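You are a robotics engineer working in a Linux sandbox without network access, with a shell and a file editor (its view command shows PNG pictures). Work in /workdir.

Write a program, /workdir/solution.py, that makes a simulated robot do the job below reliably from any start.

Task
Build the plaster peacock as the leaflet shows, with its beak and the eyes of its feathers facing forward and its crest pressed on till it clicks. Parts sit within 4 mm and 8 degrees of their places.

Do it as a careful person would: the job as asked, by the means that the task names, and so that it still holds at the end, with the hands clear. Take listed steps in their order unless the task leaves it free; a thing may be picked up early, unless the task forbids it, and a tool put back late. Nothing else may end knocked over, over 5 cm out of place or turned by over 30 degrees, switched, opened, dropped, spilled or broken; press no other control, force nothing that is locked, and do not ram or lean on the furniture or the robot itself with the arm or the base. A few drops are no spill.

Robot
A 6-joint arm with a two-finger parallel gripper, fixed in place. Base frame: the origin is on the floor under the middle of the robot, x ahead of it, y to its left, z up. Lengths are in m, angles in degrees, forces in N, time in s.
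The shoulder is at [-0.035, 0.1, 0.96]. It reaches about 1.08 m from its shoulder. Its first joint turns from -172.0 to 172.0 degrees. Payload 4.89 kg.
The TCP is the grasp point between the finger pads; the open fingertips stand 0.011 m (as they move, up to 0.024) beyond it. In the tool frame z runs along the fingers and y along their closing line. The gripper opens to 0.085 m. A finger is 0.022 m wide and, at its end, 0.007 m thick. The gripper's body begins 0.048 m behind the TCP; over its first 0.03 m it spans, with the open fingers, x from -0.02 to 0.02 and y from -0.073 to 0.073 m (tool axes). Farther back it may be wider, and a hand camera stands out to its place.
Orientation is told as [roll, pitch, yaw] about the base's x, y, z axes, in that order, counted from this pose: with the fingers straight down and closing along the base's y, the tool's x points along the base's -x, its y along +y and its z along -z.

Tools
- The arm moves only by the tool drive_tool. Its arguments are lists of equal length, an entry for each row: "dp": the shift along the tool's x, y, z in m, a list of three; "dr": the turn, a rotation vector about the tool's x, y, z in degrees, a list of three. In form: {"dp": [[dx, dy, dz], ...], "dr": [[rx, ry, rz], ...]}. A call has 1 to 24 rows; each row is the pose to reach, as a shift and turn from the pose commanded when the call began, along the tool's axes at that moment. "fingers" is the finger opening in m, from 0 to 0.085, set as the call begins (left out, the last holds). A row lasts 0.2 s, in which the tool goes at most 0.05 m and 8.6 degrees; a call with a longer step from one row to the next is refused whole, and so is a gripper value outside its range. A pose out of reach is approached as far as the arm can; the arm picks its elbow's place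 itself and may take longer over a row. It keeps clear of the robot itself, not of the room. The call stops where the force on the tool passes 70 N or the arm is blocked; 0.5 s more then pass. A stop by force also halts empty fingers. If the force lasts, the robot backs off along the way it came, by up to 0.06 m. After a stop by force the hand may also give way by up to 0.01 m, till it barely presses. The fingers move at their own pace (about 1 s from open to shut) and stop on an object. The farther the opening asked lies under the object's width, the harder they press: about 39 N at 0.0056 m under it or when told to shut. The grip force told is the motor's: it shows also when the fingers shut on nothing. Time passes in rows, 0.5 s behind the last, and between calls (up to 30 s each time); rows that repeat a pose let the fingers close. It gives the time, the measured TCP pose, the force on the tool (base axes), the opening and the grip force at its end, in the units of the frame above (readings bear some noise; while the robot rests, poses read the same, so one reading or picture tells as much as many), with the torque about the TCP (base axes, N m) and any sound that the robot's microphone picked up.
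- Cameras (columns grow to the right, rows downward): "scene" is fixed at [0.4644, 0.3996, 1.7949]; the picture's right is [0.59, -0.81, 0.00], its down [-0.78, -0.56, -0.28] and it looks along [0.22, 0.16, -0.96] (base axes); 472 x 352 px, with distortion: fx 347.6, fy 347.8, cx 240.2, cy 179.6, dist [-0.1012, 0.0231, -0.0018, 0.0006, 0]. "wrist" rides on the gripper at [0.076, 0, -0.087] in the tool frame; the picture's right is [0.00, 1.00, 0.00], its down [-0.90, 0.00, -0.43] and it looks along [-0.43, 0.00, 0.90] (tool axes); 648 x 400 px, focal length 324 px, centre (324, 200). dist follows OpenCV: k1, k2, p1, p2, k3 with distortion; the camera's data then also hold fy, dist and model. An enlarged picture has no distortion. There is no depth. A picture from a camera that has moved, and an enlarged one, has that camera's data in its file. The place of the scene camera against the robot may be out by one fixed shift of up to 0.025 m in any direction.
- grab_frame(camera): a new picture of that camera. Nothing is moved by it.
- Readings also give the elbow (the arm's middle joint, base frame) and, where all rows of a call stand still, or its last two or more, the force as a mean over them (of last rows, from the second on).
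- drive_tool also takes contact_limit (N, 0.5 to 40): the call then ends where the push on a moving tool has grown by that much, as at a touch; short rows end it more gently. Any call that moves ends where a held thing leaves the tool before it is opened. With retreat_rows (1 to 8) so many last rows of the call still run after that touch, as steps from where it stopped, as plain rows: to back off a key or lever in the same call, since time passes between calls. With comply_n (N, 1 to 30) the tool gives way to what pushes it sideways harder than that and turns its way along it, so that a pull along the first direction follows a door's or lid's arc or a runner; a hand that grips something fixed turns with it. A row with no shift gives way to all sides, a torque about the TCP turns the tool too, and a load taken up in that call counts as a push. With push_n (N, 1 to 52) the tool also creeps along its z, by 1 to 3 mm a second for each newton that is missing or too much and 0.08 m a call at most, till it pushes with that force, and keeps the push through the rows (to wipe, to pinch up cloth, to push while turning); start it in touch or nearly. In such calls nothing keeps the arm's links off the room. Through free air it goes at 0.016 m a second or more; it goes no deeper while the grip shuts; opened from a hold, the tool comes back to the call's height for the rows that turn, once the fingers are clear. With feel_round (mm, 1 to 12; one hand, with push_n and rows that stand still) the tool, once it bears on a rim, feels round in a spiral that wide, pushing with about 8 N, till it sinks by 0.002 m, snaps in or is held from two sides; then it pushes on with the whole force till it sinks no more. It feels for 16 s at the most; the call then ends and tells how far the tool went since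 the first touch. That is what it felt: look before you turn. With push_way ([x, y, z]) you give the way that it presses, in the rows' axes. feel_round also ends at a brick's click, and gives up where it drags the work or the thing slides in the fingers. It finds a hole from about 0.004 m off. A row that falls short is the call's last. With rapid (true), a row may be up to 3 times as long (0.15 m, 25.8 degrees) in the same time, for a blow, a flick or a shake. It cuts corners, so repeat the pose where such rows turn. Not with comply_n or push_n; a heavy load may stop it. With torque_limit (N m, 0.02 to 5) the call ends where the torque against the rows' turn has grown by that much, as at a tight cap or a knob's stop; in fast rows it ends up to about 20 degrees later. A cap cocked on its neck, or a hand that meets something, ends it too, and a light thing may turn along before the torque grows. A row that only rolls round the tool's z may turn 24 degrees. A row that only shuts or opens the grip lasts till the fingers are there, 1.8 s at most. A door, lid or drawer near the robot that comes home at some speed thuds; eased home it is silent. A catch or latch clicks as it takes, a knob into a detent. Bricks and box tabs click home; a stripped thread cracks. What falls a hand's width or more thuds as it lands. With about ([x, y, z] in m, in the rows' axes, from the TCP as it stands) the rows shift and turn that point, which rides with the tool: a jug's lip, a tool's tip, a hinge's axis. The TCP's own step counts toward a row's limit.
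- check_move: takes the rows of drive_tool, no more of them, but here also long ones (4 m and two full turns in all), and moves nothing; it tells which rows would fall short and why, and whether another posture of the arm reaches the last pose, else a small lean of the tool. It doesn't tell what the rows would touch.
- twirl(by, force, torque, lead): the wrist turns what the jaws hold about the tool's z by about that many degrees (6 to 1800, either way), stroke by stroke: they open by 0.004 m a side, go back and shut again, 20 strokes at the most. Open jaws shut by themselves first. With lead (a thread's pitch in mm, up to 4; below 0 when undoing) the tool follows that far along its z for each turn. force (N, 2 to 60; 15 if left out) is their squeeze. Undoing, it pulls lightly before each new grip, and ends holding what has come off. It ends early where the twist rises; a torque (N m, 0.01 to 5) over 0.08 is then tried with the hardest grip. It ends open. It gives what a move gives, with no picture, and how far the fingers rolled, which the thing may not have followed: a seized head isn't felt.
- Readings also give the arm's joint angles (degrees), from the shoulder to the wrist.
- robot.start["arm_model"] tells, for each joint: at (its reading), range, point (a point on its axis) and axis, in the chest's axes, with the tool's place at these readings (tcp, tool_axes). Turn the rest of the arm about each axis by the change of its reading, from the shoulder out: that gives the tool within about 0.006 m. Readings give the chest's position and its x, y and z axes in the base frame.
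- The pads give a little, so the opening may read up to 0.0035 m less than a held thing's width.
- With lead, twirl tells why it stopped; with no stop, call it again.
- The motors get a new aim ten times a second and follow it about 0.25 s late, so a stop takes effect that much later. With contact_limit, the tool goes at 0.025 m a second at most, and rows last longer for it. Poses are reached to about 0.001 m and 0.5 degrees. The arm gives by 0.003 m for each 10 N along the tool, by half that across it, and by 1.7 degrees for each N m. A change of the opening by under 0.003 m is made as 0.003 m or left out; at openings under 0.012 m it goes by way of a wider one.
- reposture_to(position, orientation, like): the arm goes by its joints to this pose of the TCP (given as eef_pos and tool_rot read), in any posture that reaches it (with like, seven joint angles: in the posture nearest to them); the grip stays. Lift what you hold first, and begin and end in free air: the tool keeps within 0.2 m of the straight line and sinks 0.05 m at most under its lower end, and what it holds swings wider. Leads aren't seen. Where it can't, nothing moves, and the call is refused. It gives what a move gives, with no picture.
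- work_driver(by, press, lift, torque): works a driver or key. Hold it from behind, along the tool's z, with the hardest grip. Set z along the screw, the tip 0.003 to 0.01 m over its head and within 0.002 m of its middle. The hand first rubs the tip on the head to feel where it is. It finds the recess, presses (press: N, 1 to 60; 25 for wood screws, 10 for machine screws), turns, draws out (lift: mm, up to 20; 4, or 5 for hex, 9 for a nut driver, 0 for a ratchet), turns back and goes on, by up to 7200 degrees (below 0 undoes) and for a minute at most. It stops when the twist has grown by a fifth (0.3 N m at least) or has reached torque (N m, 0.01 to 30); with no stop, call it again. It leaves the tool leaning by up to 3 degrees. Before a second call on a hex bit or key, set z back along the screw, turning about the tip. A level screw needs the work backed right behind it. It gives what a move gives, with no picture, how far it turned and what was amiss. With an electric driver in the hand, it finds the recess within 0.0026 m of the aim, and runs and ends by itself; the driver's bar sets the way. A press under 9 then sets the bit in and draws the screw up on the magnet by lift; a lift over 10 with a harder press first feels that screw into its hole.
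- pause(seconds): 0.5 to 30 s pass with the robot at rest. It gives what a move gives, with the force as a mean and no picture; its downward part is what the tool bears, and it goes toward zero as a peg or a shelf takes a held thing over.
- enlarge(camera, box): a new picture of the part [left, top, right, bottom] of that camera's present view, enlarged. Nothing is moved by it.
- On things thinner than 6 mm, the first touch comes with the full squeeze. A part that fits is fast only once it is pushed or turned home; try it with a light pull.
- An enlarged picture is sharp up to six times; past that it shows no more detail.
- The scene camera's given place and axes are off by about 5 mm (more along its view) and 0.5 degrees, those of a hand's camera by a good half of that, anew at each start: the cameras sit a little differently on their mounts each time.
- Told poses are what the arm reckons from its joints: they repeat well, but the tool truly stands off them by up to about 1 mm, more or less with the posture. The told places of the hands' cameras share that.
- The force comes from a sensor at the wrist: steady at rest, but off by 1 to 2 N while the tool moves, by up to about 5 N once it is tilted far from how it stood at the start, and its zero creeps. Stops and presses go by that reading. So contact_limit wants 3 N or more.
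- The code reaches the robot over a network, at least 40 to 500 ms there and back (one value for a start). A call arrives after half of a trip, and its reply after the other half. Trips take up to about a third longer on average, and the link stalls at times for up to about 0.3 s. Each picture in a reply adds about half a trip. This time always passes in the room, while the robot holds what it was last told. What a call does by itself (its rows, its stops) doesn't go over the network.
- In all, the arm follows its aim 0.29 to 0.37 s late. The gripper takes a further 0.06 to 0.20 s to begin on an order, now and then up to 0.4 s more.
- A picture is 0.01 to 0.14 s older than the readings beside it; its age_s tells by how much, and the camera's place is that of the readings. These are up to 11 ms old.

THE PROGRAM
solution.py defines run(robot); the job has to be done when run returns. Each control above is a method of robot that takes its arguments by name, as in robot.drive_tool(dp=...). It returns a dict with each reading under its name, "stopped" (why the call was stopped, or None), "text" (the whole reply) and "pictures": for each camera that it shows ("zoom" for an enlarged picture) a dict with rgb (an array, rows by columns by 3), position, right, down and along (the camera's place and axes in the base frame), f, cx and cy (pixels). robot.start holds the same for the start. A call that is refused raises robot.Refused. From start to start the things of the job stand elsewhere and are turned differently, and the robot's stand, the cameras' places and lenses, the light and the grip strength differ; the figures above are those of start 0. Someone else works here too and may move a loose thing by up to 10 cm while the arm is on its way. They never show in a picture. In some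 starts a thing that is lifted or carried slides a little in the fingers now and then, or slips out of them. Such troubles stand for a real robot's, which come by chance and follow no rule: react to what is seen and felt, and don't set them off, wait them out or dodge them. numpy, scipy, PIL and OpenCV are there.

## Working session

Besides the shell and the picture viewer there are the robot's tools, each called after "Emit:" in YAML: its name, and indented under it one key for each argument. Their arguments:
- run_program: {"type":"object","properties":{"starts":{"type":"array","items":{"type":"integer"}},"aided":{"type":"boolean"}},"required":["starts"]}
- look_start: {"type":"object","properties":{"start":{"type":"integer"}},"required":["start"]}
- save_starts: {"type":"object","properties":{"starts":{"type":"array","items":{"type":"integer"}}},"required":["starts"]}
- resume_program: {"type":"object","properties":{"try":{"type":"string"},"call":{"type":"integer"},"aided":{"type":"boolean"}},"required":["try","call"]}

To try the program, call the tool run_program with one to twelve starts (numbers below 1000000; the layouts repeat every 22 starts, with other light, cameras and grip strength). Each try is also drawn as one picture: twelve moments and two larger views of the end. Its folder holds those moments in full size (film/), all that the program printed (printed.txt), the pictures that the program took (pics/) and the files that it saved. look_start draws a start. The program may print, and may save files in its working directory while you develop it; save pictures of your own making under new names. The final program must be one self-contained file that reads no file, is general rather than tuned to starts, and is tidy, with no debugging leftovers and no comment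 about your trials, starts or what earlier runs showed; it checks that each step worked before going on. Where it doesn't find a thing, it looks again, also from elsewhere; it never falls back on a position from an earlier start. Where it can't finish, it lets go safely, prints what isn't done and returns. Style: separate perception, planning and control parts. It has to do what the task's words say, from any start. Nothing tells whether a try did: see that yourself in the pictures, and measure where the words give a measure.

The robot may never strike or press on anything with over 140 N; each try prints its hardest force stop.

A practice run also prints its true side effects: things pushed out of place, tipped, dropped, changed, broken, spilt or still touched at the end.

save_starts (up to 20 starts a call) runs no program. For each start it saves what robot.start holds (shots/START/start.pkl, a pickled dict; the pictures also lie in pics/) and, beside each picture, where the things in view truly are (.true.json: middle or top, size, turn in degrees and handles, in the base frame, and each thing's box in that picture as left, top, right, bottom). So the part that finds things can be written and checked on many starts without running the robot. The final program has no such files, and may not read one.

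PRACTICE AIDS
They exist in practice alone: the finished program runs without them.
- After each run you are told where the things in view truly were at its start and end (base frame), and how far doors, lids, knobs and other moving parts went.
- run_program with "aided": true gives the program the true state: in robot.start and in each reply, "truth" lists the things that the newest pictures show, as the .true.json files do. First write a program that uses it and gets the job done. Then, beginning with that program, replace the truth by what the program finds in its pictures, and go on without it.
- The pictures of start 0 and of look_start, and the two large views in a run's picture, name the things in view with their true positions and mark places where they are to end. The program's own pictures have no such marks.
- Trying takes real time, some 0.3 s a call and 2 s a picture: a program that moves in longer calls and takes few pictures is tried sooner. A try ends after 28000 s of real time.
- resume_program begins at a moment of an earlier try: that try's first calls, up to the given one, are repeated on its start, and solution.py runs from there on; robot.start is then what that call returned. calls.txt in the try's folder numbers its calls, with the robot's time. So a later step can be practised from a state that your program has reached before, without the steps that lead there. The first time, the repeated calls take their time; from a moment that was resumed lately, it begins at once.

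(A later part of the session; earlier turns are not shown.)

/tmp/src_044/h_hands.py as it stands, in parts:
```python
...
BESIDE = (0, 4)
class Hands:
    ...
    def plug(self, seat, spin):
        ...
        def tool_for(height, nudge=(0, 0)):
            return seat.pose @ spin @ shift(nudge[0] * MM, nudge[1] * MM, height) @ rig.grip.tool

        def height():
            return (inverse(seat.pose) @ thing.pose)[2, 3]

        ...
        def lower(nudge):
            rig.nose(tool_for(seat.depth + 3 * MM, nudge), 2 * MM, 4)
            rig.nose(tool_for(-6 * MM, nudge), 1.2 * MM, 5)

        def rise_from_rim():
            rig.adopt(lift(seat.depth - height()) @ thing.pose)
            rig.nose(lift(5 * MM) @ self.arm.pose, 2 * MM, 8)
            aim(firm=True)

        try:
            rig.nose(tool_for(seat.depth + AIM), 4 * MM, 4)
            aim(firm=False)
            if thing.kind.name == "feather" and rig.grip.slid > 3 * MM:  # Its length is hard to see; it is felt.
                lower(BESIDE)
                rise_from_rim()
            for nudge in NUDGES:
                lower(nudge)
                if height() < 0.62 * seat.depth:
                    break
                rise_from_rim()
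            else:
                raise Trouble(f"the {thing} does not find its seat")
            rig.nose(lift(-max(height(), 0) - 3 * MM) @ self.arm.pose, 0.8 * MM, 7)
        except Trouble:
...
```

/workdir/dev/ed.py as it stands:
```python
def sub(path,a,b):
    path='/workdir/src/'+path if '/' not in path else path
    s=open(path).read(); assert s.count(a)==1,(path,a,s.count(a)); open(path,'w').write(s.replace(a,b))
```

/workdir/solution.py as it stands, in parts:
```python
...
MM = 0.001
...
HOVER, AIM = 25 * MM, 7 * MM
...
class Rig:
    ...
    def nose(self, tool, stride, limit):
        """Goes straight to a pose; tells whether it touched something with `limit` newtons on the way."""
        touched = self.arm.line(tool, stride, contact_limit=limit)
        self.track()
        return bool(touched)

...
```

```bash
cd /workdir && cut -c1-200 runs/046_start1008/debug.txt | sed -n 176,357p | grep -v "fit_seated\|on_table" ; grep -n "AIM\|HOVER\b" src/*.py | head -20; cat src/f_rig.py src/g_scout.py
```

```text
1132 c307 PUT yellow feather 2
1158 c312     #[114] fit_held yellow feather 0.99/81 [ 0.1 -0.   0.  -0.1 -0.1  0.1]  TRUE [-0.3  0.   0. ] tilt 41/40.2
1162 c313     nose 4 False off [ 0.  -1.  30.7 -0.6 -0.3  0. ] F [-1.7 -1.1 -0.1] sq 25
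1164 c314     #[115] fit_held yellow feather 1.00/81 [ 0. -0.  0. -0. -0.  0.]  TRUE [0.3 0.4 0.5] tilt 40/39.8
1166 c315     nose 4 False off [ 0.1  1.1 27.5  0.4 -0.1  0.1] F [-1.8 -0.4 -0.2] sq 26
1178 c317     nose 5 True off [ 0.3 -0.3  0.3 -0.1 -0.   0.3] F [-1.9 -0.6  0.9] sq 26
1182 c318     nose 7 True off [ 0.3 -0.2  0.3 -0.   0.1  0.3] F [-2.3 -0.5  1.2] sq 25
1205 c326 TAKE yellow feather 1 [800.7 535.8 810.4]
1216 c330     #[119] in_block yellow feather 0.98/51 [ 0.   0.2  0.   0.1  0.  -0.4]  TRUE [ 0.3  0.8 -0.1] tilt 0/0.1
1226 c334   close_on yellow feather cost 0.12 tool [   0.    -0.3   94.    31.3    0.  -177.3] w 7.9/8.7 sq 25
1233 c336     #[120] fit_held yellow feather 0.97/94 [ 0.  -0.1 -0.   0.2 -0.   0.1]  TRUE [0.7 0.5 0.3] tilt 0/0.4
1233 c336 PUT yellow feather 1
1254 c341     #[122] fit_held yellow feather 0.98/99 [ 1.9 -0.2  0.2 -0.1 -1.   0. ]  TRUE [ 0.1  0.3 -2.4] tilt 2/1.0
1257 c342     nose 4 False off [ 0.5  0.9 26.9  0.2 -0.1  0.1] F [ 0.1  0.4 -0. ] sq 26
1259 c343     #[123] fit_held yellow feather 0.93/100 [-0.3  0.  -0.  -0.   0.2  0. ]  TRUE [ 0.2  0.7 -2.9] tilt 1/0.2
1262 c344     nose 4 False off [-0.4 -0.4 23.  -0.2  0.2  0. ] F [-0.4  0.9  0. ] sq 25
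1270 c345     nose 5 True off [-0.5 -0.3  3.   0.2  0.1  0.1] F [0.  0.1 1.1] sq 26
1275 c346     nose 7 True off [-0.6 -0.2  3.   0.1  0.1  0.1] F [ 0.4 -0.1  1.2] sq 25
1291 c351   review yellow feather [ 0.6 -0.6  0.2  0.1 -0.3 -0.6]  TRUE [ 1.   1.2 -0.2] tilt 0/0.3
1291 c351 TAKE yellow feather 1 [290.6 836.1 810.2]
1304 c355     #[126] in_block yellow feather 1.00/45 [-0.   0.5  0.   0.2 -0.   0.8]  TRUE [ 0.9  0.6 -0.3] tilt 0/0.4
1313 c359   close_on yellow feather cost 0.03 tool [  0.   -0.3  94.   15.7  -0.  179.3] w 7.9/8.7 sq 25
1320 c361     #[127] fit_held yellow feather 0.97/65 [ 1.2 -0.3  0.   0.  -0.6 -0.1]  TRUE [0.3 0.5 0.9] tilt 0/0.8
1320 c361 PUT yellow feather 1
1340 c366     #[129] fit_held yellow feather 0.97/65 [-0.2  0.1 -0.   0.1  0.1 -0.1]  TRUE [ 0.4 -0.2  0.1] tilt 39/39.9
1344 c367     nose 4 False off [-0.4  0.7 31.4  0.2  0.1 -0. ] F [ 0.2  1.5 -0.3] sq 24
1346 c368     #[130] fit_held yellow feather 1.00/65 [ 0. -0.  0. -0. -0.  0.]  TRUE [ 0.1  0.1 -0.3] tilt 39/39.9
1351 c369     nose 4 False off [-0.2 -0.3 26.7 -0.2  0.  -0.3] F [ 0.2  1.5 -0.4] sq 24
1368 c371     nose 5 True off [ 0.6 -0.5 -0.4 -0.1 -0.2  0.2] F [-0.5  1.4  0.4] sq 24
1372 c372     nose 7 False off [ 0.6 -0.5 -0.4 -0.2 -0.2  0.2] F [0.2 1.1 5.1] sq 25
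1379 c374     SHORT line 8 [-0.2  0.4  3.4  0.   0.   0.1] [  32.2   58.9   32.6   68.9   70.3 -141.7]
1398 c380 TAKE pink feather 2 [743.4 551.2 810.1]
1407 c384     #[134] in_block pink feather 0.92/64 [ 0.   0.1  0.   0.1 -0.  -0.3]  TRUE [ 0.   0.8 -0.1] tilt 0/0.1
1415 c388   close_on pink feather cost 0.13 tool [  -2.1   -0.3  105.8   15.7    0.  -179.3] w 7.9/8.7 sq 26
1424 c390     #[135] fit_held pink feather 0.97/73 [-2.4 -0.3 -0.1 -0.1  1.3  0.9]  TRUE [ 0.8  0.5 -1.6] tilt 2/1.4
1424 c390 PUT pink feather 2
1451 c395     #[137] fit_held pink feather 0.93/74 [ 0.8 -0.1  0.  -0.1 -0.4  0. ]  TRUE [ 0.5  0.3 -0.9] tilt 21/19.9
1456 c396     nose 4 False off [ 0.7 -0.3 30.7  0.1 -0.2 -0.1] F [-0.5 -0.1 -0.2] sq 17
1457 c397     #[138] fit_held pink feather 0.97/73 [-0.2  0.  -0.   0.   0.1 -0. ]  TRUE [ 1.  -0.1 -1.7] tilt 21/20.0
1461 c398     nose 4 False off [-0.3  0.4 26.9 -0.4  0.2  0.2] F [-0.8 -0.1  0. ] sq 18
1475 c400     nose 5 True off [ 0.3 -0.5  1.5 -0.3 -0.2  0.1] F [-0.8  0.4  0.2] sq 17
1480 c401     nose 7 True off [ 0.2 -0.5  1.5 -0.3 -0.2  0.1] F [-0.7  0.1  0.4] sq 17
1505 c409 TAKE pink feather 1 [246.9 876.9 810.1]
1517 c413     #[142] in_block pink feather 1.00/46 [-0.   0.1  0.   0.2 -0.   0.2]  TRUE [-0.9  0.2  0. ] tilt 0/0.2
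1526 c417   close_on pink feather cost 0.03 tool [  0.   -0.3  94.   15.7  -0.  179.3] w 7.9/8.7 sq 24
1533 c419     #[143] fit_held pink feather 0.95/65 [ 0.7 -0.2  0.   0.1 -0.4 -0.2]  TRUE [-0.4 -0.   0.9] tilt 0/0.5
1533 c419 PUT pink feather 1
1559 c423     #[145] fit_held pink feather 0.92/65 [-1.7  0.  -0.  -0.   0.9  0. ]  TRUE [-0.1  0.4 -0.4] tilt 19/19.1
1563 c424     nose 4 False off [-0.2 -0.1 31.2 -0.1  0.1  0.2] F [ 0.1  0.3 -0.2] sq 24
1565 c425     #[146] fit_held pink feather 0.91/65 [-0.1 -0.  -0.  -0.   0.   0. ]  TRUE [ 0.2 -0.3 -0.5] tilt 20/19.8
1569 c426     nose 4 False off [ 0.4  0.4 26.9  0.1 -0.2 -0.3] F [ 0.1  0.7 -0. ] sq 24
1582 c428     nose 5 True off [-0.1 -0.3  0.9 -0.   0.   0.3] F [-0.2  0.4  0.9] sq 24
1587 c429     nose 7 True off [-0.3 -0.4  0.9 -0.   0.   0.3] F [0.2 0.5 0.9] sq 24
1615 c437 TAKE purple feather 1 [859.9 521.1 810. ]
1628 c442     #[151] in_block purple feather 0.96/85 [-0.   0.  -0.   0.1  0.  -0.1]  TRUE [ 0.5  1.1 -0.2] tilt 0/0.1
1636 c446   close_on purple feather cost 0.27 tool [   0.    -0.3   94.    46.6    0.  -173.9] w 7.9/8.7 sq 24
1642 c448     #[152] fit_held purple feather 0.95/107 [ 0.3 -0.1  0.   0.2 -0.2  0. ]  TRUE [ 0.1  0.7 -0.5] tilt 0/0.4
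1642 c448 PUT purple feather 1
1665 c453     #[154] fit_held purple feather 0.93/107 [-0.1 -0.2 -0.  -0.1  0.1 -0. ]  TRUE [ 0.3  0.9 -0.5] tilt 1/0.4
1669 c454     nose 4 False off [ 0.2  0.3 27.5  0.1 -0.1  0. ] F [-0.1  1.  -0.1] sq 24
1670 c455     #[155] fit_held purple feather 0.93/107 [-0.2  0.  -0.   0.   0.1  0. ]  TRUE [ 0.   0.3 -0.5] tilt 0/0.2
1673 c456     nose 4 False off [-0.   0.6 22.3  0.2  0.   0.1] F [-0.5  1.1  0.2] sq 24
1683 c457     nose 5 True off [0.1 0.3 0.6 0.2 0.  0.1] F [0.1 0.3 1. ] sq 24
1687 c458     nose 7 True off [ 0.2  0.3  0.6  0.2 -0.1  0.1] F [ 0.6 -0.   1. ] sq 24
1700 c463   review purple feather [ 0.8  1.5 -0.1 -0.8 -0.7  0.4]  TRUE [ 0.7  0.5 -0. ] tilt 2/1.1
1700 c463 TAKE purple feather 1 [245.9 875.9 810. ]
1709 c467     #[158] in_block purple feather 0.98/46 [-0.  -0.3  0.  -0.9  0.  -0.6]  TRUE [-0.   0.   0.1] tilt 2/1.8
1718 c471   close_on purple feather cost 0.13 tool [ -2.1  -0.3 105.8  -0.  -10.   -0. ] w 7.9/8.7 sq 25
1724 c473     #[159] fit_held purple feather 0.96/45 [-2.  -0.4 -0.  -0.2  1.7 -0.9]  TRUE [-0.3  0.2  0.3] tilt 2/2.3
1724 c473 PUT purple feather 1
1739 c477     #[161] fit_held purple feather 0.93/55 [ 0.7 -0.1  0.   0.1 -0.3  1.3]  TRUE [0.1 0.2 0.3] tilt 1/0.3
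1744 c478     nose 4 False off [ 0.2 -0.9 31.4 -0.4 -0.1 -0. ] F [ 0.5  0.8 -0. ] sq 24
1745 c479     #[162] fit_held purple feather 0.94/47 [ 0.4  0.2 -0.  -0.  -0.2 -0.8]  TRUE [-0.6  0.1  0.5] tilt 1/0.4
1749 c480     nose 4 False off [-0.4 -0.1 26.7  0.1  0.1  0. ] F [-0.7  1.2  0. ] sq 25
1762 c482     nose 5 True off [-0.2 -0.1 -0.1  0.1 -0.   0. ] F [-0.   0.2  0.6] sq 24
1766 c483     nose 7 False off [-0.3 -0.2 -0.2  0.1 -0.   0. ] F [0.3 1.2 6.6] sq 25
1772 c485     SHORT line 8 [-0.5 -0.6  2.8  0.   0.   0. ] [41.1 39.7 60.4 92.7 81.5 50.1]
1786 c490 TAKE body 1 [709.6 404.7 762. ]
1806 c499   close_on body cost 0.12 tool [  0.   -3.4  31.4  15.7  15.7 -89. ] w 49.7/50.7 sq 18
1811 c501     #[167] fit_held body 0.90/136 [ 0.  -0.4  0.1 -0.6  0.2  0.4]  TRUE [ 0.1  2.5 -1.5] tilt 0/0.5
1811 c501 PUT body 1
1860 c507     #[169] fit_held body 0.90/135 [-0.2  0.5  0.1  0.6  0.1 -0.1]  TRUE [ 0.3  1.4 -1.2] tilt 0/0.6
1864 c508     nose 4 False off [-0.2 -0.5 17.4  0.1 -0.1 -0.4] F [-0.7  0.2 -0.6] sq 18
1866 c509     #[170] fit_held body 0.94/135 [ 0.  -0.  -0.  -0.1 -0.   0. ]  TRUE [ 0.2  1.7 -1.2] tilt 0/0.2
1869 c510     nose 4 False off [ 0.1  0.8 12.6 -0.2 -0.1  0. ] F [-1.   0.  -0.8] sq 18
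1878 c511     nose 5 True off [-0.1 -0.8 -0.1 -0.1 -0.   0. ] F [-0.8  0.6  0.6] sq 18
1883 c512     nose 7 True off [-0.2 -0.9 -0.1 -0.1  0.2  0. ] F [-0.5  0.3  0.6] sq 18
1906 c519 TAKE neck 1 [497.4 537.  784.3]
1931 c527   close_on neck cost 1.12 tool [ 2.8  2.  54.6 -9.8 18.4 55.4] w 19.7/19.9 sq 19
1942 c529     #[175] fit_held neck 0.62/103 [ 1.2  0.6  1.  -0.9 -1.  -0.6]  TRUE [-0.8 -0.5 -1.3] tilt 1/1.1
1942 c529 PUT neck 1
1975 c534     #[177] fit_held neck 0.77/112 [-0.2 -0.3 -0.2 -0.3  0.1 -0. ]  TRUE [-0.2 -0.1 -1.8] tilt 0/0.5
1986 c536     nose set_down 3 touched; short by [ -5.9  -0.8 -18.4  -0.1  -0.2  -0.3] F [ 0.3 -0.4  1. ]
1991 c538 TAKE neck 1 [710.  404.  784.3]
2004 c542   #179 recognise neck 0.92 at [724.5 369.6 749. ] yaw 20 up -0.03
2026 c551   close_on neck cost 1.47 tool [-12.6   1.3  43.7 -43.8   4.2 163.6] w 22.8/22.6 sq 18
2032 c553     #[182] fit_held neck 0.92/105 [ 0.2 -0.   0.3 -0.4 -1.5  0.4]  TRUE [ 1.3 -0.5 -2.2] tilt 91/89.4
2032 c553 PUT neck 1
2055 c558     #[184] fit_held neck 0.81/106 [ 0.3 -0.1  0.  -0.2 -0.4  0.1]  TRUE [ 1.  -0.  -1.2] tilt 2/0.7
2065 c560     nose set_down 3 touched; short by [ -8.6   0.7 -17.5  -0.1  -0.1  -0.2] F [1.9 0.5 1.2]
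2070 c562 TAKE neck 1 [726.  364.  784.3]
2089 c571   close_on neck cost 0.00 tool [  0.  -1.  78.  -0.   0. -90.] w 17.5/17.4 sq 19
2094 c573     #[187] fit_held neck 0.93/134 [ 0.4  0.2  1.1  0.3 -0.2 -0.4]  TRUE [-0.2  0.5 -1.6] tilt 0/0.3
2094 c573 PUT neck 1
2118 c578     #[189] fit_held neck 0.86/92 [-1.2  0.4  0.9 -0.6  0.9  0.5]  TRUE [-0.4 -0.7 -0.4] tilt 1/1.4
2121 c579     nose 4 False off [-0.1  0.2 24.9  0.3 -0.   0. ] F [-0.1 -0.  -0. ] sq 19
2126 c580     #[190] fit_held neck 0.86/90 [-0.2 -0.   0.2  0.1  0.2  0.4]  TRUE [-0.4  0.1 -0.1] tilt 1/0.8
2131 c581     nose 4 False off [-0.9  0.6 20.6  0.1  0.1  0. ] F [-0.2 -0.2 -0.2] sq 19
2139 c582     nose 5 True off [ 0.1 -0.5  0.9 -0.   0.1  0. ] F [-0.5 -0.3  0.9] sq 18
2144 c583     nose 7 True off [ 0.1 -0.6  0.9 -0.   0.1  0. ] F [-0.3 -0.4  0.7] sq 18
2165 c590 TAKE crest 1 [589.1 415.4 749.6]
2193 c598   close_on crest cost 0.10 tool [ 0.2  0.  31.  -0.  -0.  90. ] w 18.7/17.6 sq 19
2200 c600     #[195] fit_held crest 0.84/149 [ 0.2 -0.5  0.5  0.5 -0.2 -0. ]  TRUE [ 0.4  0.4 -0.8] tilt 1/0.8
2200 c600 PUT crest 1
2222 c605     #[197] fit_held crest 0.73/149 [ 0.   0.1 -0.   0.2  0.  -0. ]  TRUE [-0.4 -0.  -1.3] tilt 1/0.1
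2228 c606     nose 4 False off [ 0.3  0.1 14.1 -0.2  0.1  0.2] F [-0.7 -0.5 -0.1] sq 19
2231 c607     #[198] fit_held crest 0.61/158 [ 0.  -0.1 -0.   0.   0.  -0. ]  TRUE [-0.4  0.1 -1. ] tilt 1/0.4
2238 c608     nose 4 False off [-0.1  0.2 10.2  0.2 -0.1 -0.1] F [ 0.  -0.5  0.4] sq 18
2244 c609     nose 5 True off [-0.4 -0.3  2.4  0.2 -0.1 -0.1] F [-0.4 -0.2  0.7] sq 19
2249 c610     nose 7 True off [-0.5 -0.5  2.4  0.2 -0.1 -0.1] F [-0.4 -0.   0.6] sq 19
2283 c622     nose press 5 touched; short by [ 0.4 -0.7 -7.   0.   0.   0. ] F [-0.2 -0.1  0.8]
2291 c623       SAYS ['heard: snap']
2291 c623     nose press 14 touched; short by [  0.2  -0.6 -10.7   0.    0.    0. ] F [ 0.5 -0.1  1.1]
2324 c631 END
src/d2_grips.py:8:HOVER, AIM = 25 * MM, 7 * MM
src/d2_grips.py:40:        eye = (pose @ shift(z=depth + AIM) @ self.tool @ CAMERA)[:3, 3]
src/d2_grips.py:41:        rim = unit((self.tool @ CAMERA)[:3, 3] * (1, 1, 0)) * 4 * MM + UP * (depth + AIM / 2)
src/d2_grips.py:85:        self.way_out = pose[:3, 2] * (seat.depth + HOVER) if seat else UP * 1.5 * HOVER
src/d2_grips.py:107:    heights = [] if thing.seat else np.arange(1.5 * HOVER, 0.13, 15 * MM)
src/d2_grips.py:134:            for height in np.linspace(0, seat.depth + HOVER, 6))]
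src/d2_grips.py:218:            merit = berth_merit(room, grip, crest.pose, UP * HOVER, 4 * MM)
src/d2_grips.py:244:            if not any(berth_merit(room, grip, pose, UP * HOVER, 7 * MM, -3) is not None
src/d2_grips.py:304:        poses = grip.poses(pose, pose[:3, 2] * (step.depth + HOVER))
src/d2_grips.py:332:                                      if berth_merit(room, grip, pose, UP * HOVER, 2 * MM) is not None]
src/d2_grips.py:340:                    berth_merit(room, grip, pose, UP * HOVER, least) is not None
src/d2_grips.py:350:            way_out = pose[:3, 2] * (step.depth + HOVER)
src/f_rig.py:42:        posture = raised(self.arm.pose, 2 * HOVER)
src/h_hands.py:99:            rig.nose(shift(z=HOVER) @ tool, 5 * MM, 8)
src/h_hands.py:108:            if list(rig.views([shift(z=HOVER) @ pose @ rig.grip.tool])):
src/h_hands.py:141:            rig.nose(tool_for(seat.depth + AIM), 4 * MM, 4)
src/h_hands.py:156:                rig.nose(lift(seat.depth + HOVER - height()) @ self.arm.pose, 4 * MM, 12)
src/h_hands.py:178:            arm.line(rigid(position=-down * 2 * HOVER) @ tool, 8 * MM)


class Rig:
    """The arm among the things, and the thing that it holds."""

    def __init__(self, robot):
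        self.arm, self.world = Arm(robot), World()
        self.held = self.grip = None

    def track(self):
        """Moves the held thing along with the tool; it is given up for lost when the pads press on nothing."""
        if self.held and (self.arm.squeeze < HOLDING or self.arm.width < 3 * MM):
            lost, self.held = self.held, None
            self.world.things.remove(lost)
            raise Trouble(f"the {lost} has slipped out of the fingers")
        if self.held:
            self.held.pose = self.arm.pose @ inverse(self.grip.tool)

    def adopt(self, pose):
        """Takes note that the held thing has come to this pose between the pads."""
        self.held.pose, self.grip = pose, self.grip.with_tool(inverse(pose) @ self.arm.pose)

    def go(self, tool, opening=None):
        """Travels to a pose on a free path; empty fingers take a new opening before that, if there is room for it."""
        arm, load = self.arm, self.held and (self.held.kind, inverse(self.grip.tool))
        room = Room(self.world.without(self.held), self.world.level)
        at_once = opening and room.round_hand(arm.pose, opening) > 4 * MM
        path = Path(room, arm.pose, tool, max(opening if at_once else 0, arm.width), load)
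        if load:
            path.keep_low(self.world.table)
        if at_once:
            arm.open_to(opening)
        try:
            arm.sweep(path.postures[1:])
        finally:
            self.track()
        if opening:
            arm.open_to(opening)

    def rise(self):
        """Feels its way up out of a place from which no free path leads."""
        posture = raised(self.arm.pose, 2 * HOVER)
        if posture is not None:
            self.nose(tool_at(posture), 4 * MM, 4)

    def nose(self, tool, stride, limit):
        """Goes straight to a pose; tells whether it touched something with `limit` newtons on the way."""
        touched = self.arm.line(tool, stride, contact_limit=limit)
        self.track()
        return bool(touched)

    def look(self, points=None):
        picture = self.arm.picture(points)
        if self.held:
            picture.load = {self.held: copy.copy(self.held)}
        return picture

    def looks(self, poses, points, count):
        """Pictures of the points from the first few poses that it can get to; the camera looks past a held thing."""
        nod = CAMERA @ turn("x", -15 if self.held else 0) @ inverse(CAMERA)
        return [self.look(points) for _ in itertools.islice(self.views(pose @ nod for pose in poses), count)]

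    def views(self, poses):
        """Goes to each of the poses that it can get to."""
        for pose in poses:
            try:
                self.go(pose, None if self.held else WIDEST)
            except NoWay:
                continue
            yield pose


# ============================================================================
# The job: looking for things
# ============================================================================

SURE, FAIR, SEEN = 0.72, 0.62, 0.45


class Scout:
    """Takes the hand's camera round and keeps the world up to date."""

    def __init__(self, rig):
        self.rig, self.world, self.azimuth = rig, rig.world, 0.0

    def first_look(self, scene):
        """Finds the plinth, the table and the leaflet, beginning in the direction that the scene camera watches."""
        world = self.world
        world.level = SHOULDER[2] - 0.22
        middle = Picture(scene, told_camera(scene)).on_level(np.array(scene["rgb"].shape[1::-1]) / 2, world.level)
        plinth, pictures = self.search_plinth(heading(middle - SHOULDER))
        world.things, world.level = [plinth], plinth.pose[2, 3]
        self.azimuth = heading(plinth.middle - SHOULDER)
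        leaflet = find_leaflet(world, pictures, map_table(world, pictures))
        if not leaflet:
            pictures += self.overview(self.azimuth + 8)
            leaflet = find_leaflet(world, pictures, map_table(world, pictures))
        world.things += [leaflet] if leaflet else []
        pictures = self.fan_pictures(5, 0.05)
        self.rig.arm.correction = calibrate(plinth, pictures, world.things)
        world.level = plinth.pose[2, 3]
        if len(pictures) < 3 or any(Match(*Edges(plinth, picture, world.things, MM).counts(plinth.pose)).share < SEEN
                                    for picture in pictures):
            world.things = []
            raise Trouble("the pictures of the plinth do not agree")

    def overview(self, azimuth):
        pictures = [self.rig.look() for _ in self.rig.views(overviews(azimuth, self.world.level))]
        if not pictures:
            self.rig.rise()
        return pictures

    def search_plinth(self, azimuth):
        for offset in (0, 10, 45, -45, 90, -90):
            pictures = self.overview(azimuth + offset)
            plinth = find_plinth(pictures)
            if plinth:
                return plinth, pictures
        raise Trouble("the plinth is not to be seen")

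    def fan_pictures(self, count, size):
        fan = moved(self.world.one_of(PLINTH).pose, PLINTH.painted_centre)
        return self.rig.looks(calibration_views(fan), fan + box_corners([-size] * 3, [size] * 3), count)

    def refit(self, thing, pictures, reaches, spread):
        """Corrects the pose of something loose, if the pictures show it near there."""
        trial = Thing(thing.kind, thing.pose)
        if self.world.stands(thing):
            trial.pose = standing(*thing.pose[:2, 3], self.world.level + thing.kind.foot, heading(thing.pose[:, 0]))
        match = on_table(trial, pictures, self.world.without(thing), np.array(reaches) * MM, spread * MM)
        if match.share > SEEN:
            self.world.put(thing, trial.pose)
        return match

    def locate_plinth(self):
        plinth = self.world.one_of(PLINTH)

        def share():
            pictures = self.fan_pictures(2, 0.08)
            return self.refit(plinth, pictures, (20, 12, 8, 5, 3, 1.5, 1), 15).share if pictures else 0.0

        if share() < 0.55:
            found = self.search_plinth(self.azimuth)[0]
            self.world.put(plinth, standing(*found.pose[:2, 3], self.world.level, heading(found.pose[:, 0])))
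            if share() < SEEN:
                raise Trouble("the plinth's place is unclear")

    def missing(self):
        """The kinds of which parts are still to be found, the easiest to tell first."""
        kinds = (PINK, PURPLE, YELLOW, GREEN, BODY, NECK, CREST)
        return [kind for kind in kinds if len(self.world.all_of(kind)) < PARTS[kind]]

    def survey(self):
        """Finds all loose parts anew, and the drying blocks under the feathers."""
        world, rig, pictures, puzzles, visited = self.world, self.rig, [], [], []
        poses = [*overviews(self.azimuth, world.level)][::-1] + [*close_views(self.azimuth, world.level)]
        for _ in rig.views(poses):
            pictures.append(rig.look())
            if len(pictures) == 1:
                world.things = [thing for thing in world.things if thing.kind not in PARTS or thing is rig.held
                                or world.built_in(thing)]
            for kind in self.missing():
                for point in sightings(pictures[-1], kind, world)[:4]:
                    thing = kind in self.missing() and self.examine(kind, point)
                    world.things += [thing] if thing else []
                    puzzles += [] if thing else [(kind, point, pictures[-1])]
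            while len(pictures) >= 3 and puzzles:
                kind, point, picture = puzzles.pop(0)
                unsolved = any(math.dist(point, other) < 0.01 for other in sightings(picture, kind, world))
                visits = sum(other is kind and math.dist(point, there) < 0.06 for other, there in visited)
                if kind in self.missing() and unsolved and visits < 2:
                    visited.append((kind, point))
                    world.things += filter(None, [self.go_round(kind, point, len(visited))])
            if len(pictures) >= 3 and not self.missing():
                break
        for block in world.all_of(BLOCK):
            if self.refit(block, pictures[:3], (8, 4, 3), 8).share < 0.55:
                world.things.remove(block)
        seat_in_blocks(world, pictures, rig.held)
        map_table(world, pictures)

    def examine(self, kind, point):
        """The thing of this kind that a closer picture shows round a point, resting by itself; or None."""
        world = self.world
        closer = self.rig.look(point + box_corners([-kind.radius] * 3, [kind.radius] * 3))
        thing, score = recognise(kind, closer, point, world.level, world.things)
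        bearers = world.all_of(PLINTH) + ([] if block_seat(world, thing) else world.all_of(BLOCK))
        return thing if score > SURE and Room(bearers, world.level).round_thing(kind, thing.pose) > 4 * MM else None

    def go_round(self, kind, point, turn_number):
        """The thing of this kind that pictures from several sides show near a point, however it lies; or None."""
        window = point + box_corners([-kind.radius - 0.02] * 3, [kind.radius + 0.03] * 3)
        pictures = self.rig.looks(side_views(point, 25 * (turn_number % 2)), window, 3)
        if len(pictures) < 2:
            return None
        thing, score = recognise_fallen(kind, pictures, point, self.world.things)
        return thing if score > FAIR else None

    def glance(self, picture):
        """Looks for small parts that have been moved near the hand; tells whether there are any."""
        world, changed = self.world, False
        for thing in world.without(self.rig.held):
            if thing.kind in (BODY, NECK, CREST) and not thing.seat:
                for point in sightings(picture, thing.kind, world)[:2]:
                    found = (np.linalg.norm((point - self.rig.arm.pose[:3, 3])[:2]) < 0.2
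                             and self.examine(thing.kind, point))
                    if found and np.linalg.norm(found.middle - thing.middle) > 4 * MM:
                        print(f"The {thing} has been moved.")
                        thing.pose, changed = found.pose, True
                        break
        return changed

    def confirm(self, thing, picture):
        """Corrects the pose of a thing from a near picture, which has to show it about there."""
        if thing.seat:
            trial, others = copy.copy(thing), self.world.without(thing)
            if thing.seat.host.kind is BLOCK:
                match = in_block(trial, [picture], others)
            else:
                match = fit_seated(trial, [picture], others, [thing.pose, thing.home()])
            self.world.put(thing, trial.pose if match.share > SEEN else thing.pose)
        elif thing.kind in PARTS:
            point, match = thing.middle, self.refit(thing, [picture], (6, 3, 1.5, 1, 0.6), 5)
            if match.share < SURE:
                found, score = recognise(thing.kind, picture, point, self.world.level, self.world.without(thing))
                if score > SURE and not block_seat(self.world, found):
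                    return self.world.put(thing, found.pose)
        else:
            match = self.refit(thing, [picture], (4, 2, 1, 0.6), 1)
        if match.share < SEEN and match.expected > 30:
            raise Trouble(f"the {thing} is not where it was")

    def gauge(self, picture, known=True, firm=False):
        """Finds how the held thing sits between the pads."""
        rig = self.rig
        match = fit_held(rig.held, rig.arm.pose @ rig.grip.touch, picture, self.world.things, known, firm)
        if match.share < 0.33:
            rig.track()
            raise Trouble(f"the {rig.held} is hard to make out in the fingers")
        rig.adopt(rig.held.pose)

    def review(self, feather):
        """Finds how a feather has come to lean in a block."""
        world = self.world
        for _ in self.rig.views(face_views(feather, feather.middle)):
            picture = self.rig.look(feather.window(25 * MM))
            found, score = recognise(feather.kind, picture, feather.middle, world.level, world.without(feather))
            if score > SURE and gap(found.pose, feather.pose)[1] < 25:
                feather.pose = found.pose
                return
        raise Trouble(f"the {feather} is not to be seen in the block")

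    def inspect(self, parts):
        """Looks built-in parts over. Those that are gone are forgotten; those that sit badly count as not done."""
        plinth = self.world.one_of(PLINTH)
        window = np.vstack([thing.window() for thing in parts] + [moved(plinth.pose, PLINTH.pieces[0].points)])
        pictures = self.rig.looks(face_views(plinth, moved(plinth.pose, (0, 0.02, 0.11))), window, 2)
        if not pictures or self.refit(plinth, pictures, (4, 2, 1, 1), 3).share < SEEN:
            raise Trouble("the plinth is not where it was")
        for thing in parts:
            if thing in self.world.things:
                self.judge(thing, pictures)

    def judge(self, thing, pictures):
        world, seat, tried = self.world, thing.seat, []
        yaws = {"feather": (0, 180), "body": (0, 180), "neck": (0, 90, 180, 270), "crest": (0,)}[thing.kind.name]
        for yaw in yaws:
            thing.seat = Seat(seat.host, seat.place @ turn("z", yaw), seat.depth) if yaw else seat
            guesses = [thing.home() @ shift(z=height) for height in np.linspace(0, seat.depth, 5)]
            match = fit_seated(thing, pictures, world.things, guesses)
            tried.append((match.evidence - 15 * bool(yaw), match, thing.seat, thing.pose))
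        _, match, thing.seat, thing.pose = max(tried, key=lambda result: result[0])
        off = inverse(thing.home()) @ thing.pose
        allowed = 5.5 * MM if thing.kind is CREST and not self.rig.arm.clicked else 3.5 * MM
        if match.share < SEEN:
            print(f"The {thing} is no longer in its seat.")
            world.things = world.without(thing, *world.riders(thing))
        elif thing.seat is not seat or np.linalg.norm(off[:3, 3]) > allowed or lean(off[:3, 2]) > 7:
            print(f"The {thing} does not sit right.")
            thing.seat = Seat(seat.host, thing.seat.place.copy(), seat.depth)
```

```bash
cd /workdir && cp -r src /tmp/src_046 && python - <<'E'
exec(open('/workdir/dev/ed.py').read())
sub('h_hands.py', """                lower(BESIDE)
                rise_from_rim()
""", """                rig.nose(tool_for(seat.depth + AIM, BESIDE), 2 * MM, 4)
                lower(BESIDE)
                if height() > 0.45 * seat.depth:
                    rise_from_rim()
""")
E
sed -n 118,165p src/h_hands.py; python dev/mk.py && python dev/lint.py && cp solution.py /tmp/final_047.py && wc -l solution.py
```

```text
        def height():
            return (inverse(seat.pose) @ thing.pose)[2, 3]

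        def lift(distance):
            return rigid(position=seat.pose[:3, 2] * distance)

        def aim(firm):
            mouth = moved(seat.pose, box_corners((-0.02, -0.02, seat.depth), (0.02, 0.02, seat.depth)))
            picture = rig.look(np.r_[thing.window(4 * MM), mouth])
            self.scout.gauge(picture, firm=firm)
            self.scout.confirm(seat.host, picture)

        def lower(nudge):
            rig.nose(tool_for(seat.depth + 3 * MM, nudge), 2 * MM, 4)
            rig.nose(tool_for(-6 * MM, nudge), 1.2 * MM, 5)

        def rise_from_rim():
            rig.adopt(lift(seat.depth - height()) @ thing.pose)
            rig.nose(lift(5 * MM) @ self.arm.pose, 2 * MM, 8)
            aim(firm=True)

        try:
            rig.nose(tool_for(seat.depth + AIM), 4 * MM, 4)
            aim(firm=False)
            if thing.kind.name == "feather" and rig.grip.slid > 3 * MM:  # Its length is hard to see; it is felt.
                rig.nose(tool_for(seat.depth + AIM, BESIDE), 2 * MM, 4)
                lower(BESIDE)
                if height() > 0.45 * seat.depth:
                    rise_from_rim()
            for nudge in NUDGES:
                lower(nudge)
                if height() < 0.62 * seat.depth:
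                    break
                rise_from_rim()
            else:
                raise Trouble(f"the {thing} does not find its seat")
            rig.nose(lift(-max(height(), 0) - 3 * MM) @ self.arm.pose, 0.8 * MM, 7)
        except Trouble:
            if rig.held:
                rig.nose(lift(seat.depth + HOVER - height()) @ self.arm.pose, 4 * MM, 12)
            raise
        thing.seat = seat
        self.let_go(rig.grip)
        if seat.host.kind is BLOCK:
            self.scout.review(thing)
        else:
            self.scout.inspect([thing])
unused def run
undefined set()
long [] lines 2552
[]
2552 solution.py
```

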